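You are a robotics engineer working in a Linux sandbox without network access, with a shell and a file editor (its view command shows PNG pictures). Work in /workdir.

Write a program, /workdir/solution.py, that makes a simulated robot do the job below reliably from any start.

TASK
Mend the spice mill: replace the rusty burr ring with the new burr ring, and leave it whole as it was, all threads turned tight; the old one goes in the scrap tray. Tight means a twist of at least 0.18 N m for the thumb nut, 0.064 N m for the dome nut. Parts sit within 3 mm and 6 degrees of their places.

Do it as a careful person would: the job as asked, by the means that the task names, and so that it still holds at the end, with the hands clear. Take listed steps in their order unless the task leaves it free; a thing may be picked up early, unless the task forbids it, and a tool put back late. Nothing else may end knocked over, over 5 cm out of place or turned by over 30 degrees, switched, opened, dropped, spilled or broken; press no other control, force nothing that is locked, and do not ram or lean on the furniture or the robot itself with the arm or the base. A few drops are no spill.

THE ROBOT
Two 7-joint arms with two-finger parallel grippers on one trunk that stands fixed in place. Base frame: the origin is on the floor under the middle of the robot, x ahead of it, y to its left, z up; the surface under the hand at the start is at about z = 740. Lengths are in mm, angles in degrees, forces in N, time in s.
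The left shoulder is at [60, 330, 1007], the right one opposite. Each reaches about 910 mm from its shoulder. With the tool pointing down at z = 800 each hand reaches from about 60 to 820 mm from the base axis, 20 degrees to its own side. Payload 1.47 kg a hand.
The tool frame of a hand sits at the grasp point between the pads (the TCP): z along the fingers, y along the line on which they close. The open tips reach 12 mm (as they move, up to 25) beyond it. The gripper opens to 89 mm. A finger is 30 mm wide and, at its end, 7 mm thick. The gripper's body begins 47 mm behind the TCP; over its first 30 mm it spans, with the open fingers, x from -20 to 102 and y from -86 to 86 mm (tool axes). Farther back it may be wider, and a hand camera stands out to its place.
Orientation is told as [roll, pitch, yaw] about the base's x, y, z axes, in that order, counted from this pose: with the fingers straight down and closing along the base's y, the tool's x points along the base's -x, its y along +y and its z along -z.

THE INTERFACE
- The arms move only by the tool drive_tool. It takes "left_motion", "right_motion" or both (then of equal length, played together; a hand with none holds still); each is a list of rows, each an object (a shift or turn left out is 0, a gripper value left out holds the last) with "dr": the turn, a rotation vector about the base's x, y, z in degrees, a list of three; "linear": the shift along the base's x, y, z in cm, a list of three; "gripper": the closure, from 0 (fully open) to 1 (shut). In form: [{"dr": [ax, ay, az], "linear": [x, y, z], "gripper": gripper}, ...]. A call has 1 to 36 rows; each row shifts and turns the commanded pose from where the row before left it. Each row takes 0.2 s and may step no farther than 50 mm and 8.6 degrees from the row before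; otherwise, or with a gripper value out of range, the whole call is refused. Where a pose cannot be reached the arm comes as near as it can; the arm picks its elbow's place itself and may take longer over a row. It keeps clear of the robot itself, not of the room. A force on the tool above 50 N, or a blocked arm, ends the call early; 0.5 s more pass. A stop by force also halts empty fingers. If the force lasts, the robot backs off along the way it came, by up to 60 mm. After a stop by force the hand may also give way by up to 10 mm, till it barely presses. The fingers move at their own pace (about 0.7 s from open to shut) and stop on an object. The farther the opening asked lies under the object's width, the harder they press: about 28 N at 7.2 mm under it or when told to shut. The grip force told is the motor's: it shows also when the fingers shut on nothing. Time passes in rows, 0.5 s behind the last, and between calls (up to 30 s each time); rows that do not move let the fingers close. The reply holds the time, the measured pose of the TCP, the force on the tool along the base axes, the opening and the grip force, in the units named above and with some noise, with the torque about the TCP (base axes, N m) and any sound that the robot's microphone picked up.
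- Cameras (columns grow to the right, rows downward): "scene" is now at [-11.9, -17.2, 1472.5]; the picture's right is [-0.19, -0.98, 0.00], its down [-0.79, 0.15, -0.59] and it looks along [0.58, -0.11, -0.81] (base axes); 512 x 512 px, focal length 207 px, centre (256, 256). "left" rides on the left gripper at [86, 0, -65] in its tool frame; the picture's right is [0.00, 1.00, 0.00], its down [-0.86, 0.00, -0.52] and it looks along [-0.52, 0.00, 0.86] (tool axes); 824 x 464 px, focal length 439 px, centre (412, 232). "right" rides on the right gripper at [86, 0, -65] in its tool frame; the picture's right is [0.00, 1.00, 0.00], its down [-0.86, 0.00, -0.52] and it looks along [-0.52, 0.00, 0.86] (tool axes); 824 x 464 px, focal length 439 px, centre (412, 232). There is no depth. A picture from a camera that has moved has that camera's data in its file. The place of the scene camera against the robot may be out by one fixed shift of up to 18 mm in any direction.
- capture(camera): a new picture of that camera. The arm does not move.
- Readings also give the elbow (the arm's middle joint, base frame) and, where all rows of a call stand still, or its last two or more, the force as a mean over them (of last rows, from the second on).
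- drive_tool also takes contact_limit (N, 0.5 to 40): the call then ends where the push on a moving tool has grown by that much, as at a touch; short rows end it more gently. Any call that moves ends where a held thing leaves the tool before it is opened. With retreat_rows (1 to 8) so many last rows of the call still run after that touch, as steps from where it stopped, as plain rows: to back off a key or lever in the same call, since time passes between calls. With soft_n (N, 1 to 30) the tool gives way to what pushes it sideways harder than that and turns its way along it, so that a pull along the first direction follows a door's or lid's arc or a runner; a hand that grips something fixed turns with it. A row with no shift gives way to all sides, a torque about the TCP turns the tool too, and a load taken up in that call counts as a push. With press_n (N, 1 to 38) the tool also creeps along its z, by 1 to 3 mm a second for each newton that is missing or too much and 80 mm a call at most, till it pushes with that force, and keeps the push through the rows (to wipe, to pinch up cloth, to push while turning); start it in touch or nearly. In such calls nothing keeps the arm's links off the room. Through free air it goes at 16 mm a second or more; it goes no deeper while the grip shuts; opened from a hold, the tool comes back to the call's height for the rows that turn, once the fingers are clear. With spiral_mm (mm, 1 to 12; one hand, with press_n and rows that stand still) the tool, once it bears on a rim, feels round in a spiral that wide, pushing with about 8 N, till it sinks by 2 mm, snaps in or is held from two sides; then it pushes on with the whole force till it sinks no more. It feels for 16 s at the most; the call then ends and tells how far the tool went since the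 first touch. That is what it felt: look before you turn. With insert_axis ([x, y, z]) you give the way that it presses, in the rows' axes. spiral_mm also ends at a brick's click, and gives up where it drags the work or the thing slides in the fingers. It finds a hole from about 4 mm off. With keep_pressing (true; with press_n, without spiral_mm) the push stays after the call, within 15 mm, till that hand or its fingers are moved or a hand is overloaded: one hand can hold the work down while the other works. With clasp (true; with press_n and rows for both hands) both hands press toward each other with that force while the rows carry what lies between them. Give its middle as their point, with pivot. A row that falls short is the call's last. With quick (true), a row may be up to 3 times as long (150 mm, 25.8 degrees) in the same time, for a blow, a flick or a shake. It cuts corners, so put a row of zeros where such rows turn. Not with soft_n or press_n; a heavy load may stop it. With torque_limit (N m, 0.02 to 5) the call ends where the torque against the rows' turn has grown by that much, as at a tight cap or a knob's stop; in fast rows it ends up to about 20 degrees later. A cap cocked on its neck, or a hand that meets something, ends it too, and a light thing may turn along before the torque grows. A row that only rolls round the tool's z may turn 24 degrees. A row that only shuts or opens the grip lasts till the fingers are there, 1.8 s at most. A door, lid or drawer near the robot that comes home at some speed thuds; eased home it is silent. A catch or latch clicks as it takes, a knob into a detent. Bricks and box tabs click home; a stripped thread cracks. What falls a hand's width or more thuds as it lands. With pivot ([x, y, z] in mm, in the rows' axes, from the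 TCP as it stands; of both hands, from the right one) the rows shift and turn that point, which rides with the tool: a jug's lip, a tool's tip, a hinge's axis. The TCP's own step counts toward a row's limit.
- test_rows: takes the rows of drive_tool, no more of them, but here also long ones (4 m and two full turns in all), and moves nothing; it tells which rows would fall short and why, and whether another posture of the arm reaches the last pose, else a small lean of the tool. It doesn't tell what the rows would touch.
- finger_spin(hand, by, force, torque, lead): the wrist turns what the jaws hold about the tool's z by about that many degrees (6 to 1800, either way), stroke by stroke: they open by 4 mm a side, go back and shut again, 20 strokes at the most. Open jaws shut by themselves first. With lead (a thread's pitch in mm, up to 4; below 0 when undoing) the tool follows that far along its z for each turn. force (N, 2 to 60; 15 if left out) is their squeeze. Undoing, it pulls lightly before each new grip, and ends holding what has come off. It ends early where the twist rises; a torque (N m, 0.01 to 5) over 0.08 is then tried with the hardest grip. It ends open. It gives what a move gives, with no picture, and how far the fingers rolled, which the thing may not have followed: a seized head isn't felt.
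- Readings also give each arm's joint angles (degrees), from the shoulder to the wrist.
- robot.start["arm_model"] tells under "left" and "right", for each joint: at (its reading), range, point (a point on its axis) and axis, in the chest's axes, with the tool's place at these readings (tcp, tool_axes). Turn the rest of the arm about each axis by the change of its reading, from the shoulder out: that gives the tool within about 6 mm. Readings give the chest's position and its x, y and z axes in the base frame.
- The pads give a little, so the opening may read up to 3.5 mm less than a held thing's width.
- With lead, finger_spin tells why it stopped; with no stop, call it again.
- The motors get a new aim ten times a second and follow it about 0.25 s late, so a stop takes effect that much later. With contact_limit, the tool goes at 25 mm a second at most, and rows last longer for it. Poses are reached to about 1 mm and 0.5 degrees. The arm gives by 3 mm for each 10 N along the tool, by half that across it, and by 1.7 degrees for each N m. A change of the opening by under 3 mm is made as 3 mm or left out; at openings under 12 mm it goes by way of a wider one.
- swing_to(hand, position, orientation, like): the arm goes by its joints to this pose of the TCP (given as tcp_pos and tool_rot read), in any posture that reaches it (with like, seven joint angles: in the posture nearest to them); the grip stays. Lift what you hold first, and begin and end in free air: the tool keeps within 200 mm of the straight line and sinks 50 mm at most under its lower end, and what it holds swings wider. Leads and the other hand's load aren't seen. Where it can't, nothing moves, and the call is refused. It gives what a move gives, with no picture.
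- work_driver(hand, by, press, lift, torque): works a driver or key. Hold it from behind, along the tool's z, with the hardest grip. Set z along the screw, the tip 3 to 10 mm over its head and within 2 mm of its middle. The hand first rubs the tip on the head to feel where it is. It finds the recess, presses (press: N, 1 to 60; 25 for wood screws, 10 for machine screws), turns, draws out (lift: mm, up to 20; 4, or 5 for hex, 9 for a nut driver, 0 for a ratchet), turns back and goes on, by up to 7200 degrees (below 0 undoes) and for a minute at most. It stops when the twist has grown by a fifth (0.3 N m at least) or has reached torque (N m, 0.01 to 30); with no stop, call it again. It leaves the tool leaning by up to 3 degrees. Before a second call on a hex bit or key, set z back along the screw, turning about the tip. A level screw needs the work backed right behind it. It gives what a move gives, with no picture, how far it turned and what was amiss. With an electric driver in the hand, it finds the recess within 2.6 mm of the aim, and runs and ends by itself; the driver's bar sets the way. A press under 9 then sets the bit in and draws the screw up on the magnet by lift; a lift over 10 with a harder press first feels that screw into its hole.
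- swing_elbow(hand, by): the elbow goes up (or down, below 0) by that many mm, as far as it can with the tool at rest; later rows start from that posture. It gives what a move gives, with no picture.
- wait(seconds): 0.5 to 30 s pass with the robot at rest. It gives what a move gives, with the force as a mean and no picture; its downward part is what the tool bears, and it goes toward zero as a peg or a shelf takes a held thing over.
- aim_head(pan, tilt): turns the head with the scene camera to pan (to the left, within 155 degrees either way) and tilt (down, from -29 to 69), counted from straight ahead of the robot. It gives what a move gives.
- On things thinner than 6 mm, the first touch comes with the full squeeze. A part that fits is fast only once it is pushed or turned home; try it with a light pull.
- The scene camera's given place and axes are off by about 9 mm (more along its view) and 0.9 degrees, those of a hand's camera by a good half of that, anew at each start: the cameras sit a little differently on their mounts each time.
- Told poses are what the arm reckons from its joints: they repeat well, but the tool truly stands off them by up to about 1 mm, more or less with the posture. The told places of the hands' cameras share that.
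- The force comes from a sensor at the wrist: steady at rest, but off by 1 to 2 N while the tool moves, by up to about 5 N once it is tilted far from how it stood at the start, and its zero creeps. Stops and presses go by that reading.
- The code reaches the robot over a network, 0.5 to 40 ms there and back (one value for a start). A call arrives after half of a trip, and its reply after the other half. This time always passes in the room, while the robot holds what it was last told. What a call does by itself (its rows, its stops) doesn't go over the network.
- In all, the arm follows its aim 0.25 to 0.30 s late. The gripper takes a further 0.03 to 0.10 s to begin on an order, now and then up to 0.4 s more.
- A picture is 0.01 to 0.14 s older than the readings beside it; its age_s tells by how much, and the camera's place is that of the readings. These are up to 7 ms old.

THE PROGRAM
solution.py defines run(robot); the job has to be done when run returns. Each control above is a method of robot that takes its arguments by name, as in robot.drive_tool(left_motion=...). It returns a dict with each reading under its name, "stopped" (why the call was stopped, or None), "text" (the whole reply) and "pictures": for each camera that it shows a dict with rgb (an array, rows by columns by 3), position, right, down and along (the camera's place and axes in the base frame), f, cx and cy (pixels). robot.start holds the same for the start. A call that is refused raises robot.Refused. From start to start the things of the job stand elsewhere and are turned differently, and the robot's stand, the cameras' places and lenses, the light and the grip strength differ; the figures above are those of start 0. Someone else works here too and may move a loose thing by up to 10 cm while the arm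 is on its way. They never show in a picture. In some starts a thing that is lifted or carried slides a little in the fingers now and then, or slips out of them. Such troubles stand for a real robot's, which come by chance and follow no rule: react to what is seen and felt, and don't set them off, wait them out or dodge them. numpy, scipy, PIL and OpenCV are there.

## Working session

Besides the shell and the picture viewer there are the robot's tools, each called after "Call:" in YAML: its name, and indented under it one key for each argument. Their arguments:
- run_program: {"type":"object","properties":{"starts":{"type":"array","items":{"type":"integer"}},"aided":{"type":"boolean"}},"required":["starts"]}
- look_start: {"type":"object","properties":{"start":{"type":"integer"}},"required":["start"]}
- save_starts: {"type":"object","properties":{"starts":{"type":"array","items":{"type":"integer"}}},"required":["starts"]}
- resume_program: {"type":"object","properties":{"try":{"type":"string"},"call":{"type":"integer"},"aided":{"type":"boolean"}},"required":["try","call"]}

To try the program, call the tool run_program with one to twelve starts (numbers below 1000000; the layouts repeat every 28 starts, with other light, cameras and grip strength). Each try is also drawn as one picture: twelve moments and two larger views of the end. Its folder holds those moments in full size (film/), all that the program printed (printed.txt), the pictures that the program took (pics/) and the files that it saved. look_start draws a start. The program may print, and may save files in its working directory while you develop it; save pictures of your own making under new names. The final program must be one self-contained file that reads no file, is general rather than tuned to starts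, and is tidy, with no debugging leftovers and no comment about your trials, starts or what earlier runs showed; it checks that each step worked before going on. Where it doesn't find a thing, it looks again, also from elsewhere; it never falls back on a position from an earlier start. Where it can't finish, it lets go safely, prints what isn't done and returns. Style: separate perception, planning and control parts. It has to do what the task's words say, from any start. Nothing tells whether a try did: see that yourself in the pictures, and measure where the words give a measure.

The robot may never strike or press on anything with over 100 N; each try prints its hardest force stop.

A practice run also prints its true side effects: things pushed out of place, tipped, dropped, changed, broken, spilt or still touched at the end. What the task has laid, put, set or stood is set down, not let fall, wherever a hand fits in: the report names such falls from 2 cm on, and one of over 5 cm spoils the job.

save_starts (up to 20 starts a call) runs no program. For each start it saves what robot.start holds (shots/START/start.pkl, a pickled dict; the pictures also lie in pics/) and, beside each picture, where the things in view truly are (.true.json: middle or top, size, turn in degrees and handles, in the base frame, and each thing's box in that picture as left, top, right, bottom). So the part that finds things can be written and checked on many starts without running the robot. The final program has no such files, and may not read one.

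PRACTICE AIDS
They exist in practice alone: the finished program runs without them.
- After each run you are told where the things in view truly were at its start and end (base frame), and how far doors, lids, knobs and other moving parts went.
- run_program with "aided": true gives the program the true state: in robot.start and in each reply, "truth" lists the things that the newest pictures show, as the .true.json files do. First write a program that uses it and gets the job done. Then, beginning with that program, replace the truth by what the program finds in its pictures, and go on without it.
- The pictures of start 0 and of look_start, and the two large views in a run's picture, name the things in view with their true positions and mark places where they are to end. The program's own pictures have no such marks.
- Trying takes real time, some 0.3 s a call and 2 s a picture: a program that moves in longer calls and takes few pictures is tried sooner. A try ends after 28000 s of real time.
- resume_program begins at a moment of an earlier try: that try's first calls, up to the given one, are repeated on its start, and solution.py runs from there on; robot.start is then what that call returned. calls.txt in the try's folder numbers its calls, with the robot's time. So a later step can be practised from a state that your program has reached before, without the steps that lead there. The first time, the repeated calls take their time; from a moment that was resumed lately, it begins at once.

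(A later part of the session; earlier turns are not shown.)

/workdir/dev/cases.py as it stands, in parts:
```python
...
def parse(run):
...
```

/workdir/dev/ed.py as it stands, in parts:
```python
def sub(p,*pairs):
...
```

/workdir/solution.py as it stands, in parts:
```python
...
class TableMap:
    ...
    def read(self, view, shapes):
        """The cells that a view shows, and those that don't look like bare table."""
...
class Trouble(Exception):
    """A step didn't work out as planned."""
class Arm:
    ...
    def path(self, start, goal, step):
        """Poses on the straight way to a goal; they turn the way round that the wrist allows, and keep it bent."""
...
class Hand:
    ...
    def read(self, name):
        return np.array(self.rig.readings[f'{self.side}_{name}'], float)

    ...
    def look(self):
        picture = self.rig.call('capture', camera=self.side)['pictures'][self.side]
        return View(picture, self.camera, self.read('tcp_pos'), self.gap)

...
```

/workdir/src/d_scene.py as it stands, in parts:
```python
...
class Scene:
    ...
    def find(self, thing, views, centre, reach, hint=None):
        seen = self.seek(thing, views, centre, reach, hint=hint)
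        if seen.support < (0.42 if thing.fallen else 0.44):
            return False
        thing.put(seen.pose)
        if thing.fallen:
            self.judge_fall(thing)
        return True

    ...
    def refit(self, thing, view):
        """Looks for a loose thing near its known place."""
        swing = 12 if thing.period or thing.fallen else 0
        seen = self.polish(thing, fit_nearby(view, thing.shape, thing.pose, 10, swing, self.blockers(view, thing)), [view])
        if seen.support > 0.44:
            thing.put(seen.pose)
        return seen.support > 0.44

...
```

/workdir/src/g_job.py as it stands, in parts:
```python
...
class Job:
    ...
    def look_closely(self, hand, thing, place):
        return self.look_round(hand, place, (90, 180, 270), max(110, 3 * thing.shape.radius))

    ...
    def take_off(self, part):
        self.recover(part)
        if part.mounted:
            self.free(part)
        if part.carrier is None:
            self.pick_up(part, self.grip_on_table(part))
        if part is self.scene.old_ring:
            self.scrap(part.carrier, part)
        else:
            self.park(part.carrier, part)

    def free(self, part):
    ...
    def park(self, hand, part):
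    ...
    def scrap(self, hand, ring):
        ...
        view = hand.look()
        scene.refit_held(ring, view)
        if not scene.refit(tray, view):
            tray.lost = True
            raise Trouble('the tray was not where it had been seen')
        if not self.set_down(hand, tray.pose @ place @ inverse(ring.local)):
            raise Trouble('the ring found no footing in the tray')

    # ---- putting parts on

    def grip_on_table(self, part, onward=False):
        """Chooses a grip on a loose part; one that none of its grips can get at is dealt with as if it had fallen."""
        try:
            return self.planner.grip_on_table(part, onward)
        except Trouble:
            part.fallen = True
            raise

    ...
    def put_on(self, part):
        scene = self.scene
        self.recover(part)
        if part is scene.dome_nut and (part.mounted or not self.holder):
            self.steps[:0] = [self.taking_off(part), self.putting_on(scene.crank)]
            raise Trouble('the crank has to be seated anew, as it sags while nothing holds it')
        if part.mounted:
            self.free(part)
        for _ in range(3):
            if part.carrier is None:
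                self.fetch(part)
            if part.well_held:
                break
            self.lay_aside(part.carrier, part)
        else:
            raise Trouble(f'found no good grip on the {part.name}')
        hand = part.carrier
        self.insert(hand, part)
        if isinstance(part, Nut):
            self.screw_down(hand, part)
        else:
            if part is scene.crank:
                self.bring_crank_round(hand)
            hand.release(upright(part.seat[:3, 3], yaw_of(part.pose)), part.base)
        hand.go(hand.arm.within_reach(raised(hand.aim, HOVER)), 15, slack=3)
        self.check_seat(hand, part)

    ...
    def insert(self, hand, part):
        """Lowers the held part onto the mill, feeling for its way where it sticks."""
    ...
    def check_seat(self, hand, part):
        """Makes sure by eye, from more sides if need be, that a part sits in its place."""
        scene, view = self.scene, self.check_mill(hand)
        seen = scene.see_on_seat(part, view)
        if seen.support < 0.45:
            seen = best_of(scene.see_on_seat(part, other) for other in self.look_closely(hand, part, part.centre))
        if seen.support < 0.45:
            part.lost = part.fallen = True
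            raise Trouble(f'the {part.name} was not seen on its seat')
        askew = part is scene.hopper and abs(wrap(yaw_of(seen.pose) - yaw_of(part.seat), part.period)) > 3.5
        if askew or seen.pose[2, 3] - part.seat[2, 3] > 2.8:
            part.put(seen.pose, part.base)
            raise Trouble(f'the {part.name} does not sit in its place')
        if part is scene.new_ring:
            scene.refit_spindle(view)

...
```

```bash
cd /workdir; cat > /tmp/e.py <<'EOF'
import sys; sys.path.insert(0,'dev')
from ed import sub
sub('src/d_scene.py',("if seen.support < (0.42 if thing.fallen else 0.44):","if seen.support < 0.45:"))
sub('src/g_job.py',
("""        if part is self.scene.old_ring:
            self.scrap(part.carrier, part)
        else:
            self.park(part.carrier, part)
""","""        hand = part.carrier
        if part is self.scene.old_ring:
            self.scrap(hand, part)
        else:
            self.park(hand, part)
        self.check_place(hand, part)
"""),
("""    # ---- putting parts on
""","""    def check_place(self, hand, part):
        \"\"\"Makes sure by eye, from more sides if need be, that a part stands where it was set down.\"\"\"
        scene = self.scene
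        if scene.refit(part, hand.look()):
            return
        if not any(scene.refit(part, view) for view in self.look_closely(hand, part, part.centre)):
            part.lost = part.fallen = True
            raise Trouble(f'the {part.name} was not seen where it had been set down')

    # ---- putting parts on
"""))
EOF
python /tmp/e.py; ./build.sh final; python -m pyflakes solution.py 2>&1 | head; awk 'length>130' solution.py | head; cat src/c_vision.py
```

```text
2416 solution.py
python3.13: No module named pyflakes


# ======================================================================================
# Perception: pictures, and the fitting of shapes to their edges
# ======================================================================================

CAMERA_MOUNT = shift(86, 0, -65) @ turn('y', -31.0) @ turn('z', 90)


class Camera:
    """How a hand's camera truly sits against its mount."""

    def __init__(self):
        self.error = np.eye(4)
        self.calibrated = False


class View:
    """One picture of a hand's camera, with the fingers that hide a part of it."""

    def __init__(self, picture, camera, tcp, gap):
        axes = np.column_stack([picture['right'], picture['down'], picture['along']])
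        self.tool = pose(tcp, Rotation.from_matrix(axes).as_matrix() @ CAMERA_MOUNT[:3, :3].T)
        self.camera = camera
        self.focal = float(picture['f'])
        self.centre = np.array([picture['cx'], picture['cy']], float) - 0.5
        self.fingers = finger_shape(gap).placed(self.tool)
        self.tones, self.contrast = tones_of(np.asarray(picture['rgb'], np.float32))
        self.size = np.array(self.contrast.shape[::-1])

    @property
    def pose(self):
        return self.tool @ CAMERA_MOUNT @ self.camera.error

    @property
    def eye(self):
        return self.pose[:3, 3]

    def project(self, points):
        local = apply(inverse(self.pose), points)
        return local[..., :2] / np.maximum(local[..., 2:], 1.0) * self.focal + self.centre

    def scale(self, point):
        """Pixels to the mm at a point."""
        return self.focal / max(apply(inverse(self.pose), point)[2], 50.0)

    def contains(self, pixels, border=4):
        return np.all((pixels >= border) & (pixels <= self.size - 1 - border), -1)

    def silhouette(self, shapes, margin=3):
        """The pixels that show the fingers or one of the shapes."""
        mask = np.zeros(self.contrast.shape, np.uint8)
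        triangles = np.concatenate([shape.triangles for shape in [self.fingers, *shapes]])
        triangles = triangles[np.all(apply(inverse(self.pose), triangles)[..., 2] > 10, 1)]
        for corners in self.project(triangles).round().astype(np.int32):
            cv2.fillConvexPoly(mask, corners, 1)
        return cv2.dilate(mask, np.ones((2 * margin + 1,) * 2, np.uint8)) > 0

    def outlines(self, shapes):
        """The pixels on the edges that draw the fingers or one of the shapes."""
        edges = np.concatenate([shape.outline(self.eye) for shape in [self.fingers, *shapes]])
        edges = edges[np.all(apply(inverse(self.pose), edges)[..., 2] > 10, 1)]
        mask = np.zeros(self.contrast.shape, np.uint8)
        return cv2.polylines(mask, list(self.project(edges).round().astype(np.int32)), False, 1, 4)

    def hidden(self, points, shapes, slack=1.0):
        """Which points lie behind the fingers or one of the shapes."""
        triangles = np.concatenate([shape.triangles for shape in [self.fingers, *shapes]]) - self.eye
        normals = np.cross(triangles[:, 1] - triangles[:, 0], triangles[:, 2] - triangles[:, 0])
        offsets = np.sum(normals * triangles[:, 0], 1)
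        triangles, normals, offsets = (values[offsets < 0] for values in (triangles, normals, offsets))
        rays = points - self.eye
        rays *= 1 - slack / np.linalg.norm(rays, axis=1, keepdims=True)
        covered = rays @ normals.T < offsets
        for k in range(3):
            covered &= rays @ np.cross(triangles[:, k], triangles[:, k - 1]).T >= 0
        return covered.any(1)

    def shows(self, spots, shapes):
        """Which spots, of a fingertip's size, are in the picture and not behind the fingers or one of the shapes."""
        shown = self.contains(self.project(spots), 10)
        shown[shown] = ~self.hidden(spots[shown], shapes, 8)
        return shown

    def edge_field(self, blank=None):
        """At each pixel that is not to be left blank, the direction of its edge as a vector of twice the angle."""
        dx, dy = (cv2.Sobel(self.tones, -1, *order) / 4 for order in ((1, 0), (0, 1)))
        xx, yy, xy = ((first * second).sum(2) for first, second in ((dx, dx), (dy, dy), (dx, dy)))
        field = np.dstack([xx - yy, 2 * xy]) / (xx + yy + (1.5 * self.contrast) ** 2)[..., None]
        if blank is not None:
            field[blank > 0] = 0
        return field


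def tones_of(rgb):
    """Lightness and two colour differences on a log scale, and the step in them that stands out of the grain."""
    smooth = cv2.GaussianBlur(rgb, (0, 0), 0.7) + 14
    red, green, blue = np.moveaxis(np.log(smooth), 2, 0)
    tones = np.dstack([(red + green + blue) / 3, 0.9 * (red - green), 0.6 * (green - blue)])
    level = cv2.blur(smooth.mean(2), (7, 7))
    grain = np.median(np.linalg.norm(tones[2:] - tones[:-2], axis=2) * level[1:-1])
    return tones, np.hypot(0.022, 1.5 * grain / level).astype(np.float32)


def sample(image, pixels):
    """Reads an image between its pixels; outside of it, zeros."""
    flat = np.asarray(pixels, np.float32).reshape(-1, 2)
    rows = np.concatenate([flat, np.zeros((256 - len(flat) % 256, 2), np.float32)]).reshape(-1, 256, 2)
    values = cv2.remap(image, rows, None, cv2.INTER_LINEAR)
    return values.reshape(-1, *image.shape[2:])[:len(flat)].reshape(*pixels.shape[:-1], *image.shape[2:])


class Colour:
    """The colour of a spot on a thing, learnt from views that show it; the stronger it is, the more it may vary."""

    def __init__(self, views, spot, others):
        around = grid((8, 2), (8, 2))
        samples = [sample(view.tones, view.project(spot) + around) for view in views if view.shows(spot[None], others)[0]]
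        self.tones = np.median(np.concatenate(samples), 0) if samples else None

    @functools.lru_cache(8)
    def shares(self, view):
        tolerance = [0.45, 0.05, 0.04] + np.linalg.norm(self.tones[1:]) * np.array([1.0, 0.2, 0.3])
        return blurred(np.all(np.abs(view.tones - self.tones) < tolerance, 2).astype(np.float32), 8)

    def seen_at(self, view, spots):
        """Tells for spots whether a good share of the picture there has this colour."""
        return np.ones(len(spots), bool) if self.tones is None else sample(self.shares(view), view.project(spots)) > 0.3


class Trace:
    """Points along the edges that draw a shape in a view, in the shape's own frame.

    Where the other shapes are given, only points that the picture shows are kept.
    """

    def __init__(self, view, shape, frame, others=None, most=500):
        self.view = view
        edges = shape.outline(apply(inverse(frame), view.eye))
        ends = view.project(apply(frame, edges))
        lengths = np.minimum(np.linalg.norm(ends[:, 1] - ends[:, 0], axis=1), 300)
        reached = np.cumsum(lengths)
        marks = np.arange(0.1, reached[-1], max(2.5, reached[-1] / most))
        index = np.searchsorted(reached, marks)
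        along = edges[index, 1] - edges[index, 0]
        points = edges[index, 1] - along * ((reached[index] - marks) / lengths[index])[:, None]
        placed = apply(frame, points)
        shown = view.contains(view.project(placed)) | (others is None)
        shown[shown] = ~view.hidden(placed[shown], [shape.placed(frame), *(others or [])])
        self.points = points[shown]
        self.tangents = (along / np.linalg.norm(along, axis=1, keepdims=True))[shown]

    def __len__(self):
        return len(self.points)

    def pixels(self, frame):
        """Where the points fall in the picture, and the directions across their edges."""
        pixels = self.view.project(apply(frame, self.points))
        along = self.view.project(apply(frame, self.points + 0.2 * self.tangents)) - pixels
        along /= np.linalg.norm(along, axis=1, keepdims=True) + 1e-9
        return pixels, along[:, ::-1] * [1, -1]

    def agreement(self, frame, shifts, field):
        """For each shift of the frame, how well an edge field runs along the points."""
        x, y = self.pixels(frame)[1].T
        values = sample(field, self.view.project(apply(frame, self.points) + shifts[:, None]))
        return (values[..., 0] @ (x * x - y * y) + values[..., 1] @ (2 * x * y)) / (len(self) + 10)

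    def match(self, frame, reach):
        """Finds each point's nearest clear edge; keeps its line in the picture and a weight."""
        pixels, self.across = self.pixels(frame)
        offsets = np.arange(-reach - 1.5, reach + 1.51, 0.5)
        lines = np.clip(pixels[:, None] + offsets[:, None] * self.across[:, None], 1, self.view.size - 2)
        along = self.across[:, None, ::-1] * [1, -1]
        tones = sum(sample(self.view.tones, lines + side * along) for side in (-1, 0, 1)) / 3
        strength = np.linalg.norm(tones[:, 4:] - tones[:, :-4], axis=2)
        before, here, after, offsets = strength[:, :-2], strength[:, 1:-1], strength[:, 2:], offsets[3:-3]
        contrast = sample(self.view.contrast, pixels)[:, None] + 1e-3
        clear = here ** 2 / (here ** 2 + contrast ** 2) * ((here >= before) & (here > after))
        best = np.argmax(clear * np.exp(-0.5 * (offsets / (0.7 * reach)) ** 2), 1)
        before, here, after, self.weights = (values[np.arange(len(best)), best]
                                             for values in (before, here, after, clear))
        found = offsets[best] + 0.25 * (before - after) / np.minimum(before - 2 * here + after, -1e-6)
        self.levels = np.sum(pixels * self.across, 1) + np.where(self.weights > 0, found, 0)

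    def misses(self, frame):
        return np.sum(self.view.project(apply(frame, self.points)) * self.across, 1) - self.levels

    def support(self, frame):
        """For each point, from 0 to 1, how clearly an edge passes through it."""
        self.match(frame, 2.5)
        return self.weights * np.exp(-0.5 * (self.misses(frame) / 0.9) ** 2)


Sighting = collections.namedtuple('Sighting', 'pose support points')


def sighting(traces, frame):
    support = np.concatenate([trace.support(frame) for trace in traces])
    return Sighting(frame, float(support.sum() / (len(support) + 8)), len(support))


def robust_fit(misses, start, spread, weights, scale):
    """Reweighted least squares on small parameters, which are expected within their spread of zero."""
    free = np.flatnonzero(spread)
    base = misses(start)
    slopes = np.column_stack([(misses(start + 1e-4 * axis) - base) / 1e-4 for axis in np.eye(len(start))[free]])
    springs = 3 / spread[free] ** 2
    step = np.zeros(len(free))
    for _ in range(5):
        trust = weights / (1 + ((base + slopes @ step) / scale) ** 2) ** 2
        normal = slopes.T @ (slopes * trust[:, None]) + np.diag(springs)
        step = np.linalg.solve(normal, -springs * start[free] - slopes.T @ (trust * base))
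    result = start.copy()
    result[free] += step
    return result


def freedom(shifts, turns):
    """How far a pose may be off: three shifts in mm and three turns in degrees; 0 holds it fast."""
    return np.concatenate([shifts, np.radians(turns)])


LEVEL = freedom((8, 8, 0), (0, 0, 10))
LOOSE = freedom((3, 3, 4), (8, 8, 8))
SNUG = freedom((1, 1, 2), (2, 2, 2))


def fit(views, shape, frame, spread=LEVEL, others=(), pivot=None, reaches=(5, 4, 3, 2, 2)):
    """Moves a shape onto the edges in the views, along and about the axes of a pivot or its own."""
    pivot = frame if pivot is None else pivot

    def moved(change):
        return pivot @ nudge(change) @ inverse(pivot) @ frame

    change = np.zeros(6)
    for turn_number, reach in enumerate(reaches):
        if turn_number % 3 == 0:
            traces = [Trace(view, shape, moved(change), others) for view in views]
        for trace in traces:
            trace.match(moved(change), reach)
        change = robust_fit(lambda trial: np.concatenate([trace.misses(moved(trial)) for trace in traces]), change,
                            spread, np.concatenate([trace.weights for trace in traces]), reach / 2.5)
    return sighting(traces, moved(change))


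def grid(*spans):
    """All combinations of steps; each span is (reach, step)."""
    axes = [np.arange(-round(reach / step), round(reach / step) + 1) * step for reach, step in spans]
    return np.stack(np.meshgrid(*axes, indexing='ij'), -1).reshape(-1, len(axes))


def sweep(view, shape, frames, shifts, field, others=None):
    """For each of the frames, its best shift on an edge field; gives (agreement, frame), the best first."""
    found = []
    for frame in frames:
        scores = Trace(view, shape, frame, others, 160).agreement(frame, shifts, field)
        found.append((scores.max(), pose(shifts[scores.argmax()]) @ frame))
    return sorted(found, key=lambda entry: -entry[0])


def blurred(field, pixels):
    return cv2.GaussianBlur(field, (0, 0), max(pixels, 1.0))


def search_step(shape):
    """The steps, in mm and in degrees, that a search for this shape may take."""
    step = float(np.clip(shape.radius / 9, 1.5, 6))
    return step, float(np.degrees(2 * step / shape.radius))


def fit_among(view, shape, frame, trials, shifts, spread, others, pivot=None):
    """Fits a shape where it is expected, unless one of the trial frames at one of the shifts is clearly better."""
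    step = np.linalg.norm(shifts[1] - shifts[0])
    field = blurred(view.edge_field(), 0.8 * step * view.scale(frame[:3, 3]))
    guesses = sweep(view, shape, trials, shifts, field, others)[:3]
    expected = fit([view], shape, frame, spread, others, pivot)
    best = best_of(fit([view], shape, guess, spread, others, pivot) for _, guess in guesses)
    return best if best.support > expected.support + 0.04 else expected


def polish(views, shape, seen, swing, pivot, spread, others):
    """Frees a sighting from edges that are only near its own: tries it finely shifted, and swung about a pivot's z."""
    frames = [pivot @ turn('z', yaw) @ inverse(pivot) @ seen.pose for (yaw,) in grid((swing, 90 / shape.radius))]
    guesses = likeliest(views, shape, frames, grid((3, 1), (3, 1), (0, 1)), 0.6, 2)
    best = best_of(fit(views, shape, guess, spread, others, pivot, (3, 3, 2, 2)) for guess in guesses)
    return best if best.support > seen.support + 0.03 else seen


def fit_nearby(view, shape, frame, reach, swing, others, spread=LEVEL):
    """Finds a shape that may have moved on its level by a reach in mm and a swing in degrees."""
    step, turn_step = search_step(shape)
    step = min(step, reach / 4)
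    pivot = pose(frame[:3, 3])
    trials = [pivot @ turn('z', yaw) @ inverse(pivot) @ frame for (yaw,) in grid((swing, turn_step))]
    return fit_among(view, shape, frame, trials, grid((reach, step), (reach, step), (0, 1)), spread, others, pivot)


def fit_in_hand(view, shape, frame, others):
    """Finds a held shape that may have slid or swung between the pads."""
    pads = view.tool @ PADS
    trials = [pads @ turn('y', swing) @ inverse(pads) @ frame for (swing,) in grid((16, 4))]
    shifts = grid((9, 1), (0, 1), (9, 1)) @ pads[:3, :3].T
    return fit_among(view, shape, frame, trials, shifts, freedom((3, 0.7, 3), (0.7, 4, 0.7)), others, pads)


def best_of(sightings):
    return max(sightings, key=lambda seen: seen.support, default=Sighting(None, 0.0, 0))


def search(views, shape, stances, centre, reach, others=(), possible=None, blanks=None):
    """Searches the possible places in a square of a level plane for a shape in one of its stances.

    Gives a sighting for each promising place. Unless each view's blanks are given, the other shapes are left blank.
    """
    step, _ = search_step(shape)
    tile = min(2 * reach, 100.0, 4 * shape.radius)
    shifts = grid((tile / 2, step), (tile / 2, step), (0, 1))
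    guesses = []
    for view, blank in zip(views, blanks or [view.silhouette(others, 2) for view in views]):
        field, found = view.edge_field(blank), []
        fields = functools.cache(lambda pixels: blurred(field, pixels))
        for middle in centre + grid((reach - tile / 2, tile), (reach - tile / 2, tile), (0, 1)):
            places = shifts[view.contains(view.project(middle + shifts))]
            if possible and len(places):
                places = places[possible(view, middle + places)]
            if len(places):
                frames = [pose(middle) @ stance for stance in stances]
                found += sweep(view, shape, frames, places, fields(round(2 * step * view.scale(middle)) / 2))[:2]
        guesses += [guess for _, guess in sorted(found, key=lambda entry: -entry[0])[:4]]

    def settle(guess, reaches):
        return fit(views, shape, guess, LEVEL, others, pose(guess[:3, 3]), reaches)

    sightings = [settle(guess, (7, 5, 4, 3, 2, 2)) for guess in guesses]
    if sightings:
        best = best_of(sightings)
        sightings += [settle(pose(side) @ best.pose, (3, 3, 2, 2)) for side in grid((3, 3), (3, 3), (0, 1))]
    return sightings


def likeliest(views, shape, frames, shifts, blur, count):
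    """The few of the frames, each at its best shift, that agree best with all views; the blur is in mm."""
    fields = [blurred(view.edge_field(), blur * view.scale(frames[0][:3, 3])) for view in views]
    scores = np.array([sum(Trace(view, shape, frame, None, 120).agreement(frame, shifts, field)
                           for view, field in zip(views, fields)) for frame in frames])
    return [pose(shifts[scores[k].argmax()]) @ frames[k] for k in np.argsort(-scores.max(1))[:count]]


def tumble(views, shape, frames, place, sway, step, others):
    """Fits a shape after trying it in frames that are swayed about a place by some degrees and shifted by a step."""
    sways = np.random.default_rng(0).normal(0, np.radians(sway), (len(frames), 3))
    frames = [nudge([*place, *rotation]) @ pose(-place) @ frame for rotation, frame in zip(sways, frames)]
    guesses = likeliest(views, shape, frames, grid(*[(step, step)] * 3), 0.6 * step, 6)
    return [fit(views, shape, guess, LOOSE, others, pose(place), (2 + step, 4, 3, 3, 2, 2)) for guess in guesses]


def calibrate(views, shape, frame, others):
    """Finds the camera's error together with the pose of an upright shape that it saw from several sides."""
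    camera = views[0].camera
    traces = [own_trace(view, shape, frame, others) for view in views]
    spread = np.concatenate([freedom((8, 8, 15), (1.5, 1.5, 1.5)), freedom((30, 30, 10), (0, 0, 10))])

    def misses(change):
        camera.error = nudge(change[:6])
        return np.concatenate([trace.misses(frame @ nudge(change[6:])) for trace in traces])

    change = np.zeros(12)
    for reach in (30, 12, 6, 3, 2, 2, 2):
        if reach <= 3:
            traces = [Trace(view, shape, frame @ nudge(change[6:]), others) for view in views]
            for trace in traces:
                trace.match(frame @ nudge(change[6:]), reach)
        change = robust_fit(misses, change, spread, np.concatenate([trace.weights for trace in traces]), reach / 2.5)
        misses(change)
    return sighting(traces, frame @ nudge(change[6:]))


def own_trace(view, shape, frame, others):
    """Matches a shape's edges in one view, wherever the camera's unknown error has put them."""
    field = view.edge_field()
    ray = apply(inverse(view.pose), frame[:3, 3])
    axes = view.pose[:3, :3] @ np.column_stack([[1, 0, 0], [0, 1, 0], ray / ray[2]])
    for reach, step, blur in ((24, 2.4, 4.0), (4, 0.8, 1.5)):
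        shifts = grid((reach, step), (reach, step), (1.3 * reach, 2 * step)) @ axes.T
        frame = sweep(view, shape, [frame], shifts, blurred(field, blur), others)[0][1]
    frame = fit([view], shape, frame, freedom((5, 5, 5), (2, 2, 3)), others).pose
    trace = Trace(view, shape, frame, others)
    trace.match(frame, 2)
    return trace
```

```bash
cd /workdir; python - <<'EOF'
import ast,re,collections
s=open('solution.py').read(); t=ast.parse(s)
words=collections.Counter(re.findall(r'\w+',s))
names=set()
for n in ast.walk(t):
    if isinstance(n,(ast.FunctionDef,ast.ClassDef)): names.add(n.name)
    if isinstance(n,ast.Name) and isinstance(n.ctx,ast.Store): names.add(n.id)
    if isinstance(n,ast.Attribute) and isinstance(n.ctx,ast.Store): names.add(n.attr)
    if isinstance(n,ast.arg): names.add(n.arg)
print([n for n in names if words[n]<2])
for f in ast.walk(t):
    if isinstance(f,ast.FunctionDef):
        st={n.id for n in ast.walk(f) if isinstance(n,ast.Name) and isinstance(n.ctx,ast.Store)}|{a.arg for a in f.args.args}
        ld={n.id for n in ast.walk(f) if isinstance(n,ast.Name) and isinstance(n.ctx,ast.Load)}
        d=st-ld-{'_','self'}
        if d: print(f.name,d)
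print(re.findall(r'open\(|truth|pickle|save|imwrite',s))
EOF
cp -r src dev/src_024
```

```text
['__add__', '__len__']
find_mill {'things'}
[]
```

Call:
run_program:
  starts: [1000,1001,1002,1003,1004,1005,1006,1007,1008,1009,1010,1011]

```text
start 1000: the program ran to its end; ended at 1377 s after 691 calls; force stops 0; side effects: none; picture: runs/024_start1000/film.png
truly, at the start (base frame, mm): spice drawer middle [555.0, 45.0, 771.0], turned -180.0 degrees; burr spindle middle [555.0, 20.0, 861.0], turned -180.0 degrees; new burr ring middle [693.0, -91.0, 753.0], turned 80.0 degrees; hopper middle [555.0, 20.0, 858.0], turned -180.0 degrees; crank handle middle [513.0, 20.0, 912.0], turned -180.0 degrees; thumb nut middle [607.0, 72.0, 833.0], turned -180.0 degrees; thumb nut middle [503.0, -32.0, 833.0], turned -180.0 degrees; dome nut middle [555.0, 20.0, 911.0], turned -180.0 degrees; rusty burr ring middle [555.0, 20.0, 823.0], turned -180.0 degrees; scrap tray top [388.0, -12.0, 744.0], turned -170.0 degrees; mill leaflet middle [592.0, -260.0, 873.0], turned 180.0 degrees; scrap tray middle [388.0, -12.0, 753.0], turned -170.0 degrees; spice mill box middle [555.0, 20.0, 790.0], turned -180.0 degrees
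truly, at the end (base frame, mm): burr spindle middle [554.0, 21.0, 861.0], turned 169.0 degrees; new burr ring middle [554.0, 20.0, 823.0], turned 60.0 degrees; hopper middle [554.0, 21.0, 858.0], turned -180.0 degrees; crank handle middle [512.0, 23.0, 913.0], turned 176.0 degrees; thumb nut middle [606.0, 73.0, 833.0], turned 110.0 degrees; thumb nut middle [502.0, -31.0, 833.0], turned 43.0 degrees; dome nut middle [553.0, 21.0, 911.0], turned -80.0 degrees; rusty burr ring middle [388.0, -13.0, 757.0], turned -20.0 degrees; scrap tray top [388.0, -12.0, 744.0], turned -170.0 degrees; mill leaflet middle [592.0, -260.0, 873.0], turned 180.0 degrees
The thumb nut is tight at 0.31 N m after 6.3 turns.
The thumb nut is tight at 0.29 N m after 6.1 turns.
Trying to put on the crank: found no clear way for the hand.
The dome nut is tight at 0.39 N m after 6.1 turns.
The mill is mended, and the rusty ring is in the scrap tray.

start 1001: the program ran to its end; ended at 1347 s after 687 calls; force stops 0; side effects: none; picture: runs/024_start1001/film.png
truly, at the start (base frame, mm): spice drawer middle [555.0, 145.0, 771.0], turned -180.0 degrees; burr spindle middle [555.0, 120.0, 861.0], turned -180.0 degrees; new burr ring middle [682.0, -8.0, 753.0], turned -106.0 degrees; hopper middle [555.0, 120.0, 858.0], turned -180.0 degrees; crank handle middle [513.0, 120.0, 912.0], turned -180.0 degrees; thumb nut middle [607.0, 172.0, 833.0], turned -180.0 degrees; thumb nut middle [503.0, 68.0, 833.0], turned -180.0 degrees; dome nut middle [554.0, 120.0, 911.0], turned -180.0 degrees; rusty burr ring middle [555.0, 120.0, 823.0], turned -180.0 degrees; scrap tray top [362.0, 52.0, 744.0], turned 171.0 degrees; mill leaflet middle [575.0, -158.0, 873.0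], turned -180.0 degrees; scrap tray middle [362.0, 52.0, 753.0], turned 171.0 degrees; spice mill box middle [555.0, 120.0, 790.0], turned -180.0 degrees
truly, at the end (base frame, mm): burr spindle middle [554.0, 121.0, 861.0], turned 176.0 degrees; new burr ring middle [555.0, 121.0, 823.0], turned -1.0 degrees; hopper middle [554.0, 121.0, 858.0], turned 180.0 degrees; crank handle middle [512.0, 119.0, 912.0], turned -177.0 degrees; thumb nut middle [607.0, 172.0, 833.0], turned 67.0 degrees; thumb nut middle [502.0, 69.0, 833.0], turned 18.0 degrees; dome nut middle [553.0, 121.0, 911.0], turned -74.0 degrees; rusty burr ring middle [362.0, 52.0, 757.0], turned 21.0 degrees; scrap tray top [362.0, 52.0, 744.0], turned 171.0 degrees; folded yellow t-shirt middle [522.0, -597.0, 771.0], turned 1.0 degrees; folded yellow t-shirt middle [530.0, -586.0, 750.0], turned -1.0 degrees
The thumb nut is tight at 0.29 N m after 6.1 turns.
The thumb nut is tight at 0.33 N m after 6.4 turns.
The dome nut is tight at 0.24 N m after 6.1 turns.
The mill is mended, and the rusty ring is in the scrap tray.

start 1002: the program ran to its end; ended at 1451 s after 675 calls; force stops 0; side effects: none; picture: runs/024_start1002/film.png
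truly, at the start (base frame, mm): spice drawer middle [505.0, 95.0, 771.0], turned -180.0 degrees; burr spindle middle [505.0, 70.0, 861.0], turned -180.0 degrees; new burr ring middle [673.0, -29.0, 753.0], turned 39.0 degrees; hopper middle [505.0, 70.0, 858.0], turned -180.0 degrees; crank handle middle [463.0, 70.0, 912.0], turned -180.0 degrees; thumb nut middle [557.0, 122.0, 833.0], turned -180.0 degrees; thumb nut middle [453.0, 18.0, 833.0], turned -180.0 degrees; dome nut middle [504.0, 70.0, 911.0], turned -180.0 degrees; rusty burr ring middle [505.0, 70.0, 823.0], turned -180.0 degrees; scrap tray top [329.0, 37.0, 744.0], turned 171.0 degrees; mill leaflet middle [567.0, -190.0, 873.0], turned -179.0 degrees; spice mill box middle [505.0, 70.0, 790.0], turned -180.0 degrees; scrap tray middle [329.0, 37.0, 753.0], turned 171.0 degrees
truly, at the end (base frame, mm): burr spindle middle [504.0, 70.0, 861.0], turned 167.0 degrees; new burr ring middle [504.0, 71.0, 823.0], turned -60.0 degrees; hopper middle [504.0, 71.0, 858.0], turned -180.0 degrees; crank handle middle [462.0, 74.0, 913.0], turned 175.0 degrees; thumb nut middle [556.0, 123.0, 833.0], turned 82.0 degrees; thumb nut middle [452.0, 19.0, 833.0], turned -95.0 degrees; dome nut middle [503.0, 71.0, 911.0], turned -78.0 degrees; rusty burr ring middle [329.0, 36.0, 757.0], turned -160.0 degrees; scrap tray top [329.0, 36.0, 744.0], turned 171.0 degrees; folded yellow t-shirt middle [472.0, -647.0, 771.0], turned 1.0 degrees; mill leaflet middle [567.0, -190.0, 873.0], turned -179.0 degrees; folded yellow t-shirt middle [480.0, -636.0, 750.0], turned -1.0 degrees
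Trying to put on the hopper: the hopper did not go onto its seat.
Trying to put on the hopper: the hopper did not go onto its seat.
The thumb nut is tight at 0.39 N m after 6.2 turns.
The thumb nut is tight at 0.35 N m after 6.0 turns.
The dome nut is tight at 0.26 N m after 6.0 turns.
The mill is mended, and the rusty ring is in the scrap tray.

start 1003: the program ran to its end; ended at 1366 s after 679 calls; force stops 0; side effects: none; picture: runs/024_start1003/film.png
truly, at the start (base frame, mm): spice drawer middle [605.0, 145.0, 771.0], turned -180.0 degrees; burr spindle middle [605.0, 120.0, 861.0], turned -180.0 degrees; new burr ring middle [755.0, 122.0, 753.0], turned -137.0 degrees; hopper middle [605.0, 120.0, 858.0], turned -180.0 degrees; crank handle middle [563.0, 120.0, 912.0], turned -180.0 degrees; thumb nut middle [657.0, 172.0, 833.0], turned -180.0 degrees; thumb nut middle [553.0, 68.0, 833.0], turned -180.0 degrees; dome nut middle [605.0, 120.0, 911.0], turned -180.0 degrees; rusty burr ring middle [605.0, 120.0, 823.0], turned 180.0 degrees; scrap tray top [428.0, 89.0, 744.0], turned 176.0 degrees; scrap tray middle [428.0, 89.0, 753.0], turned 176.0 degrees; spice mill box middle [605.0, 120.0, 790.0], turned -180.0 degrees; mill leaflet middle [625.0, -159.0, 873.0], turned -180.0 degrees
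truly, at the end (base frame, mm): burr spindle middle [604.0, 121.0, 861.0], turned 171.0 degrees; new burr ring middle [604.0, 120.0, 823.0], turned 180.0 degrees; hopper middle [604.0, 121.0, 858.0], turned 180.0 degrees; crank handle middle [562.0, 121.0, 913.0], turned 179.0 degrees; thumb nut middle [656.0, 172.0, 833.0], turned 83.0 degrees; thumb nut middle [552.0, 68.0, 833.0], turned 84.0 degrees; dome nut middle [604.0, 121.0, 911.0], turned -77.0 degrees; rusty burr ring middle [430.0, 90.0, 757.0], turned -154.0 degrees; scrap tray top [428.0, 89.0, 744.0], turned 176.0 degrees; folded yellow t-shirt middle [572.0, -597.0, 771.0], turned 1.0 degrees
The thumb nut is tight at 0.40 N m after 6.2 turns.
The thumb nut is tight at 0.32 N m after 6.2 turns.
The dome nut is tight at 0.32 N m after 6.1 turns.
The mill is mended, and the rusty ring is in the scrap tray.

start 1004: the program ran to its end; ended at 1338 s after 655 calls; force stops 0; side effects: none; picture: runs/024_start1004/film.png
truly, at the start (base frame, mm): spice drawer middle [555.0, 145.0, 771.0], turned -180.0 degrees; burr spindle middle [555.0, 120.0, 861.0], turned -180.0 degrees; new burr ring middle [792.0, 101.0, 753.0], turned 6.0 degrees; hopper middle [555.0, 120.0, 858.0], turned -180.0 degrees; crank handle middle [513.0, 120.0, 912.0], turned -180.0 degrees; thumb nut middle [607.0, 172.0, 833.0], turned -180.0 degrees; thumb nut middle [503.0, 68.0, 833.0], turned -180.0 degrees; dome nut middle [555.0, 120.0, 911.0], turned -180.0 degrees; rusty burr ring middle [555.0, 120.0, 823.0], turned 180.0 degrees; scrap tray top [391.0, 94.0, 744.0], turned 179.0 degrees; mill leaflet middle [575.0, -159.0, 873.0], turned -180.0 degrees; spice mill box middle [555.0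, 120.0, 790.0], turned -180.0 degrees; scrap tray middle [391.0, 94.0, 753.0], turned 179.0 degrees
truly, at the end (base frame, mm): burr spindle middle [553.0, 120.0, 861.0], turned 173.0 degrees; new burr ring middle [553.0, 121.0, 823.0], turned 0.0 degrees; hopper middle [554.0, 121.0, 858.0], turned 180.0 degrees; crank handle middle [512.0, 119.0, 914.0], turned -178.0 degrees; thumb nut middle [605.0, 173.0, 833.0], turned 68.0 degrees; thumb nut middle [501.0, 69.0, 833.0], turned 88.0 degrees; dome nut middle [553.0, 120.0, 911.0], turned -77.0 degrees; rusty burr ring middle [391.0, 93.0, 757.0], turned -151.0 degrees; scrap tray top [391.0, 94.0, 744.0], turned 179.0 degrees; folded yellow t-shirt middle [522.0, -597.0, 771.0], turned 1.0 degrees; folded yellow t-shirt middle [529.0, -586.0, 750.0], turned -1.0 degrees
The thumb nut is tight at 0.33 N m after 6.1 turns.
The thumb nut is tight at 0.31 N m after 6.1 turns.
The dome nut is tight at 0.34 N m after 6.1 turns.
The mill is mended, and the rusty ring is in the scrap tray.

start 1005: the program ran to its end; ended at 1350 s after 664 calls; force stops 0; side effects: none; picture: runs/024_start1005/film.png
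truly, at the start (base frame, mm): spice drawer middle [555.0, 195.0, 771.0], turned -180.0 degrees; burr spindle middle [555.0, 170.0, 861.0], turned -180.0 degrees; new burr ring middle [710.0, 239.0, 753.0], turned -68.0 degrees; hopper middle [555.0, 170.0, 858.0], turned -180.0 degrees; crank handle middle [513.0, 170.0, 912.0], turned -180.0 degrees; thumb nut middle [607.0, 222.0, 833.0], turned -180.0 degrees; thumb nut middle [503.0, 118.0, 833.0], turned -180.0 degrees; dome nut middle [555.0, 170.0, 911.0], turned -180.0 degrees; rusty burr ring middle [555.0, 170.0, 823.0], turned 180.0 degrees; scrap tray top [376.0, 94.0, 744.0], turned -161.0 degrees; mill leaflet middle [575.0, -109.0, 873.0], turned -180.0 degrees; spice mill box middle [555.0, 170.0, 790.0], turned -180.0 degrees; scrap tray middle [376.0, 94.0, 753.0], turned -161.0 degrees
truly, at the end (base frame, mm): burr spindle middle [554.0, 170.0, 861.0], turned 171.0 degrees; new burr ring middle [554.0, 171.0, 823.0], turned -60.0 degrees; hopper middle [554.0, 171.0, 858.0], turned 180.0 degrees; crank handle middle [512.0, 171.0, 913.0], turned 179.0 degrees; thumb nut middle [606.0, 222.0, 833.0], turned 59.0 degrees; thumb nut middle [501.0, 119.0, 833.0], turned 84.0 degrees; dome nut middle [553.0, 171.0, 911.0], turned -76.0 degrees; rusty burr ring middle [375.0, 94.0, 757.0], turned 168.0 degrees; scrap tray top [376.0, 94.0, 744.0], turned -161.0 degrees; folded yellow t-shirt middle [522.0, -547.0, 771.0], turned 1.0 degrees; folded yellow t-shirt middle [529.0, -536.0, 750.0], turned -1.0 degrees
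The thumb nut is tight at 0.38 N m after 6.2 turns.
The thumb nut is tight at 0.32 N m after 6.1 turns.
The dome nut is tight at 0.22 N m after 6.1 turns.
The mill is mended, and the rusty ring is in the scrap tray.

start 1006: the program ran to its end; ended at 811 s after 385 calls; force stops 0; side effects: scrap tray tipped; spice nut1 is still touched; scrap tray is still touched; picture: runs/024_start1006/film.png
truly, at the start (base frame, mm): spice drawer middle [655.0, 95.0, 771.0], turned -180.0 degrees; burr spindle middle [655.0, 70.0, 861.0], turned -180.0 degrees; new burr ring middle [649.0, -55.0, 753.0], turned 75.0 degrees; hopper middle [655.0, 70.0, 858.0], turned -180.0 degrees; crank handle middle [613.0, 70.0, 912.0], turned -180.0 degrees; thumb nut middle [707.0, 122.0, 833.0], turned -180.0 degrees; thumb nut middle [603.0, 18.0, 833.0], turned -180.0 degrees; dome nut middle [655.0, 70.0, 911.0], turned -180.0 degrees; rusty burr ring middle [655.0, 70.0, 823.0], turned -180.0 degrees; scrap tray top [476.0, 10.0, 744.0], turned 150.0 degrees; scrap tray middle [476.0, 10.0, 753.0], turned 150.0 degrees; mill leaflet middle [675.0, -208.0, 873.0], turned -180.0 degrees
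truly, at the end (base frame, mm): new burr ring middle [649.0, -55.0, 753.0], turned 75.0 degrees; hopper middle [654.0, 71.0, 858.0], turned 180.0 degrees; crank handle middle [551.0, -72.0, 760.0], turned -152.0 degrees; thumb nut middle [550.0, 187.0, 747.0], turned -86.0 degrees; thumb nut middle [402.0, -83.0, 811.0], turned -63.0 degrees; scrap tray middle [349.0, -32.0, 791.0], turned 148.0 degrees; spice mill box middle [655.0, 70.0, 790.0], turned 180.0 degrees; mill leaflet middle [678.0, -216.0, 873.0], turned -178.0 degrees
Trying to take off the crank: the crank slipped out of the fingers.
Trying to take off the thumb nut: the thumb nut slipped out of the fingers.
Trying to take off the thumb nut: the thumb nut was not between the fingers.
Trying to take off the thumb nut: the left hand met something on its way.
Trying to take off the thumb nut: the left hand met something on its way.
Trying to take off the thumb nut: the left hand met something on its way.
Trying to take off the thumb nut: the left hand met something on its way.
Trying to take off the thumb nut: the left hand met something on its way.
Trying to take off the thumb nut: the left hand met something on its way.
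Trying to take off the thumb nut: the left hand met something on its way.
Trying to take off the thumb nut: the left hand met something on its way.
Trying to let go safely: the left hand met something on its way.
Trying to let go safely: the left hand met something on its way.
Not done: take off the thumb nut; take off the hopper; take off the rusty burr ring; put on the new burr ring; put on the hopper; put on the thumb nut; put on the thumb nut; put on the crank; put on the dome nut; clear the hands

start 1007: the program ran to its end; ended at 1421 s after 696 calls; force stops 0; side effects: none; picture: runs/024_start1007/film.png
truly, at the start (base frame, mm): spice drawer middle [555.0, 45.0, 771.0], turned -180.0 degrees; burr spindle middle [555.0, 20.0, 861.0], turned -180.0 degrees; new burr ring middle [778.0, 29.0, 753.0], turned 161.0 degrees; hopper middle [555.0, 20.0, 858.0], turned -180.0 degrees; crank handle middle [513.0, 20.0, 912.0], turned -180.0 degrees; thumb nut middle [607.0, 72.0, 833.0], turned -180.0 degrees; thumb nut middle [503.0, -32.0, 833.0], turned -180.0 degrees; dome nut middle [555.0, 20.0, 911.0], turned -180.0 degrees; rusty burr ring middle [555.0, 20.0, 823.0], turned -180.0 degrees; scrap tray top [375.0, -38.0, 744.0], turned -180.0 degrees; mill leaflet middle [575.0, -258.0, 873.0], turned -180.0 degrees; scrap tray middle [375.0, -38.0, 753.0], turned -180.0 degrees; spice mill box middle [555.0, 20.0, 790.0], turned -180.0 degrees
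truly, at the end (base frame, mm): burr spindle middle [554.0, 21.0, 861.0], turned 172.0 degrees; new burr ring middle [554.0, 20.0, 823.0], turned -179.0 degrees; hopper middle [554.0, 21.0, 858.0], turned -180.0 degrees; crank handle middle [511.0, 21.0, 912.0], turned 180.0 degrees; thumb nut middle [606.0, 73.0, 833.0], turned -7.0 degrees; thumb nut middle [503.0, -32.0, 833.0], turned 81.0 degrees; dome nut middle [553.0, 21.0, 911.0], turned -77.0 degrees; rusty burr ring middle [376.0, -38.0, 757.0], turned 150.0 degrees; scrap tray top [375.0, -38.0, 744.0], turned -180.0 degrees; mill leaflet middle [575.0, -258.0, 873.0], turned -180.0 degrees
Trying to take off the rusty burr ring: the rusty burr ring slipped out of the fingers.
The thumb nut is tight at 0.29 N m after 6.1 turns.
The thumb nut is tight at 0.44 N m after 6.2 turns.
Trying to put on the crank: found no clear way for the hand.
The dome nut is tight at 0.18 N m after 6.0 turns.
The mill is mended, and the rusty ring is in the scrap tray.

start 1008: the program ran to its end; ended at 1573 s after 755 calls; force stops 0; side effects: none; picture: runs/024_start1008/film.png
truly, at the start (base frame, mm): spice drawer middle [555.0, -5.0, 771.0], turned -180.0 degrees; burr spindle middle [555.0, -30.0, 861.0], turned -180.0 degrees; new burr ring middle [728.0, -49.0, 753.0], turned -87.0 degrees; hopper middle [555.0, -30.0, 858.0], turned -180.0 degrees; crank handle middle [513.0, -30.0, 912.0], turned -180.0 degrees; thumb nut middle [607.0, 22.0, 833.0], turned -180.0 degrees; thumb nut middle [503.0, -82.0, 833.0], turned -180.0 degrees; dome nut middle [555.0, -30.0, 911.0], turned -180.0 degrees; rusty burr ring middle [555.0, -30.0, 823.0], turned -180.0 degrees; scrap tray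 top [369.0, -139.0, 744.0], turned 180.0 degrees; scrap tray middle [369.0, -139.0, 753.0], turned 180.0 degrees; mill leaflet middle [575.0, -308.0, 873.0], turned -180.0 degrees; spice mill box middle [555.0, -30.0, 790.0], turned -180.0 degrees
truly, at the end (base frame, mm): burr spindle middle [553.0, -29.0, 861.0], turned 171.0 degrees; new burr ring middle [553.0, -29.0, 823.0], turned -120.0 degrees; hopper middle [553.0, -29.0, 858.0], turned 0.0 degrees; crank handle middle [511.0, -28.0, 912.0], turned 179.0 degrees; thumb nut middle [605.0, 23.0, 833.0], turned 70.0 degrees; thumb nut middle [501.0, -80.0, 833.0], turned 34.0 degrees; dome nut middle [552.0, -29.0, 911.0], turned -78.0 degrees; rusty burr ring middle [369.0, -139.0, 757.0], turned 149.0 degrees; scrap tray top [369.0, -139.0, 744.0], turned 180.0 degrees; mill leaflet middle [575.0, -308.0, 873.0], turned -180.0 degrees
Trying to take off the crank: the crank slipped out of the fingers.
Trying to put on the hopper: the hopper did not go onto its seat.
The thumb nut is tight at 0.30 N m after 6.5 turns.
The thumb nut is tight at 0.30 N m after 6.3 turns.
The dome nut is tight at 0.36 N m after 6.0 turns.
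The mill is mended, and the rusty ring is in the scrap tray.

start 1009: the program ran to its end; ended at 1482 s after 735 calls; force stops 0; side effects: none; picture: runs/024_start1009/film.png
truly, at the start (base frame, mm): spice drawer middle [555.0, 45.0, 771.0], turned -180.0 degrees; burr spindle middle [555.0, 20.0, 861.0], turned -180.0 degrees; new burr ring middle [817.0, 35.0, 753.0], turned 94.0 degrees; hopper middle [555.0, 20.0, 858.0], turned -180.0 degrees; crank handle middle [513.0, 20.0, 912.0], turned -180.0 degrees; thumb nut middle [607.0, 72.0, 833.0], turned -180.0 degrees; thumb nut middle [503.0, -32.0, 833.0], turned -180.0 degrees; dome nut middle [555.0, 20.0, 911.0], turned -180.0 degrees; rusty burr ring middle [555.0, 20.0, 823.0], turned 180.0 degrees; scrap tray top [384.0, 7.0, 744.0], turned 175.0 degrees; mill leaflet middle [575.0, -259.0, 873.0], turned -180.0 degrees; scrap tray middle [384.0, 7.0, 753.0], turned 175.0 degrees; spice mill box middle [555.0, 20.0, 790.0], turned -180.0 degrees
truly, at the end (base frame, mm): burr spindle middle [554.0, 22.0, 861.0], turned 175.0 degrees; new burr ring middle [554.0, 21.0, 823.0], turned -180.0 degrees; hopper middle [554.0, 21.0, 858.0], turned -179.0 degrees; crank handle middle [512.0, 21.0, 913.0], turned -179.0 degrees; thumb nut middle [605.0, 74.0, 833.0], turned 68.0 degrees; thumb nut middle [502.0, -31.0, 833.0], turned 166.0 degrees; dome nut middle [554.0, 22.0, 911.0], turned -73.0 degrees; rusty burr ring middle [384.0, 6.0, 757.0], turned -35.0 degrees; scrap tray top [384.0, 7.0, 744.0], turned 175.0 degrees; mill leaflet middle [575.0, -259.0, 873.0], turned -180.0 degrees
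Trying to put on the hopper: the hopper did not go onto its seat.
The thumb nut is tight at 0.34 N m after 6.3 turns.
The thumb nut is tight at 0.30 N m after 6.1 turns.
The dome nut is tight at 0.19 N m after 6.0 turns.
The mill is mended, and the rusty ring is in the scrap tray.

start 1010: the program ran to its end; ended at 1358 s after 675 calls; force stops 0; side effects: none; picture: runs/024_start1010/film.png
truly, at the start (base frame, mm): spice drawer middle [555.0, 195.0, 771.0], turned -180.0 degrees; burr spindle middle [555.0, 170.0, 861.0], turned -180.0 degrees; new burr ring middle [581.0, 36.0, 753.0], turned 9.0 degrees; hopper middle [555.0, 170.0, 858.0], turned -180.0 degrees; crank handle middle [513.0, 170.0, 912.0], turned -180.0 degrees; thumb nut middle [607.0, 222.0, 833.0], turned -180.0 degrees; thumb nut middle [503.0, 118.0, 833.0], turned -180.0 degrees; dome nut middle [555.0, 170.0, 911.0], turned -180.0 degrees; rusty burr ring middle [555.0, 170.0, 823.0], turned 180.0 degrees; scrap tray top [375.0, 101.0, 744.0], turned -180.0 degrees; spice mill box middle [555.0, 170.0, 790.0], turned -180.0 degrees; scrap tray middle [375.0, 101.0, 753.0], turned -180.0 degrees; mill leaflet middle [575.0, -109.0, 873.0], turned -180.0 degrees
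truly, at the end (base frame, mm): burr spindle middle [553.0, 171.0, 861.0], turned 172.0 degrees; new burr ring middle [553.0, 171.0, 823.0], turned -120.0 degrees; hopper middle [553.0, 171.0, 858.0], turned -180.0 degrees; crank handle middle [511.0, 171.0, 913.0], turned -180.0 degrees; thumb nut middle [604.0, 223.0, 833.0], turned 64.0 degrees; thumb nut middle [501.0, 119.0, 833.0], turned 66.0 degrees; dome nut middle [552.0, 171.0, 911.0], turned 139.0 degrees; rusty burr ring middle [376.0, 101.0, 757.0], turned -30.0 degrees; scrap tray top [375.0, 101.0, 744.0], turned -180.0 degrees; folded yellow t-shirt middle [522.0, -547.0, 771.0], turned 1.0 degrees; folded yellow t-shirt middle [529.0, -536.0, 750.0], turned -1.0 degrees
The thumb nut is tight at 0.32 N m after 6.1 turns.
The thumb nut is tight at 0.31 N m after 6.3 turns.
The dome nut is tight at 0.35 N m after 6.1 turns.
The mill is mended, and the rusty ring is in the scrap tray.

start 1011: the program ran to its end; ended at 1372 s after 675 calls; force stops 0; side effects: none; picture: runs/024_start1011/film.png
truly, at the start (base frame, mm): spice drawer middle [605.0, 45.0, 771.0], turned -180.0 degrees; burr spindle middle [605.0, 20.0, 861.0], turned -180.0 degrees; new burr ring middle [738.0, 69.0, 753.0], turned 30.0 degrees; hopper middle [605.0, 20.0, 858.0], turned -180.0 degrees; crank handle middle [563.0, 20.0, 912.0], turned -180.0 degrees; thumb nut middle [657.0, 72.0, 833.0], turned -180.0 degrees; thumb nut middle [553.0, -32.0, 833.0], turned -180.0 degrees; dome nut middle [605.0, 20.0, 911.0], turned -180.0 degrees; rusty burr ring middle [605.0, 20.0, 823.0], turned -180.0 degrees; scrap tray top [414.0, 8.0, 744.0], turned -167.0 degrees; scrap tray middle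 [414.0, 8.0, 753.0], turned -167.0 degrees; mill leaflet middle [625.0, -258.0, 873.0], turned -180.0 degrees; spice mill box middle [605.0, 20.0, 790.0], turned -180.0 degrees
truly, at the end (base frame, mm): burr spindle middle [604.0, 21.0, 861.0], turned 173.0 degrees; new burr ring middle [604.0, 21.0, 823.0], turned 0.0 degrees; hopper middle [604.0, 21.0, 858.0], turned 180.0 degrees; crank handle middle [562.0, 21.0, 913.0], turned -180.0 degrees; thumb nut middle [656.0, 73.0, 833.0], turned 65.0 degrees; thumb nut middle [552.0, -31.0, 833.0], turned 87.0 degrees; dome nut middle [603.0, 21.0, 911.0], turned -76.0 degrees; rusty burr ring middle [415.0, 9.0, 757.0], turned -17.0 degrees; scrap tray top [414.0, 8.0, 744.0], turned -167.0 degrees; mill leaflet middle [625.0, -258.0, 873.0], turned -180.0 degrees
The thumb nut is tight at 0.30 N m after 6.1 turns.
The thumb nut is tight at 0.42 N m after 6.1 turns.
The dome nut is tight at 0.40 N m after 6.1 turns.
The mill is mended, and the rusty ring is in the scrap tray.
```

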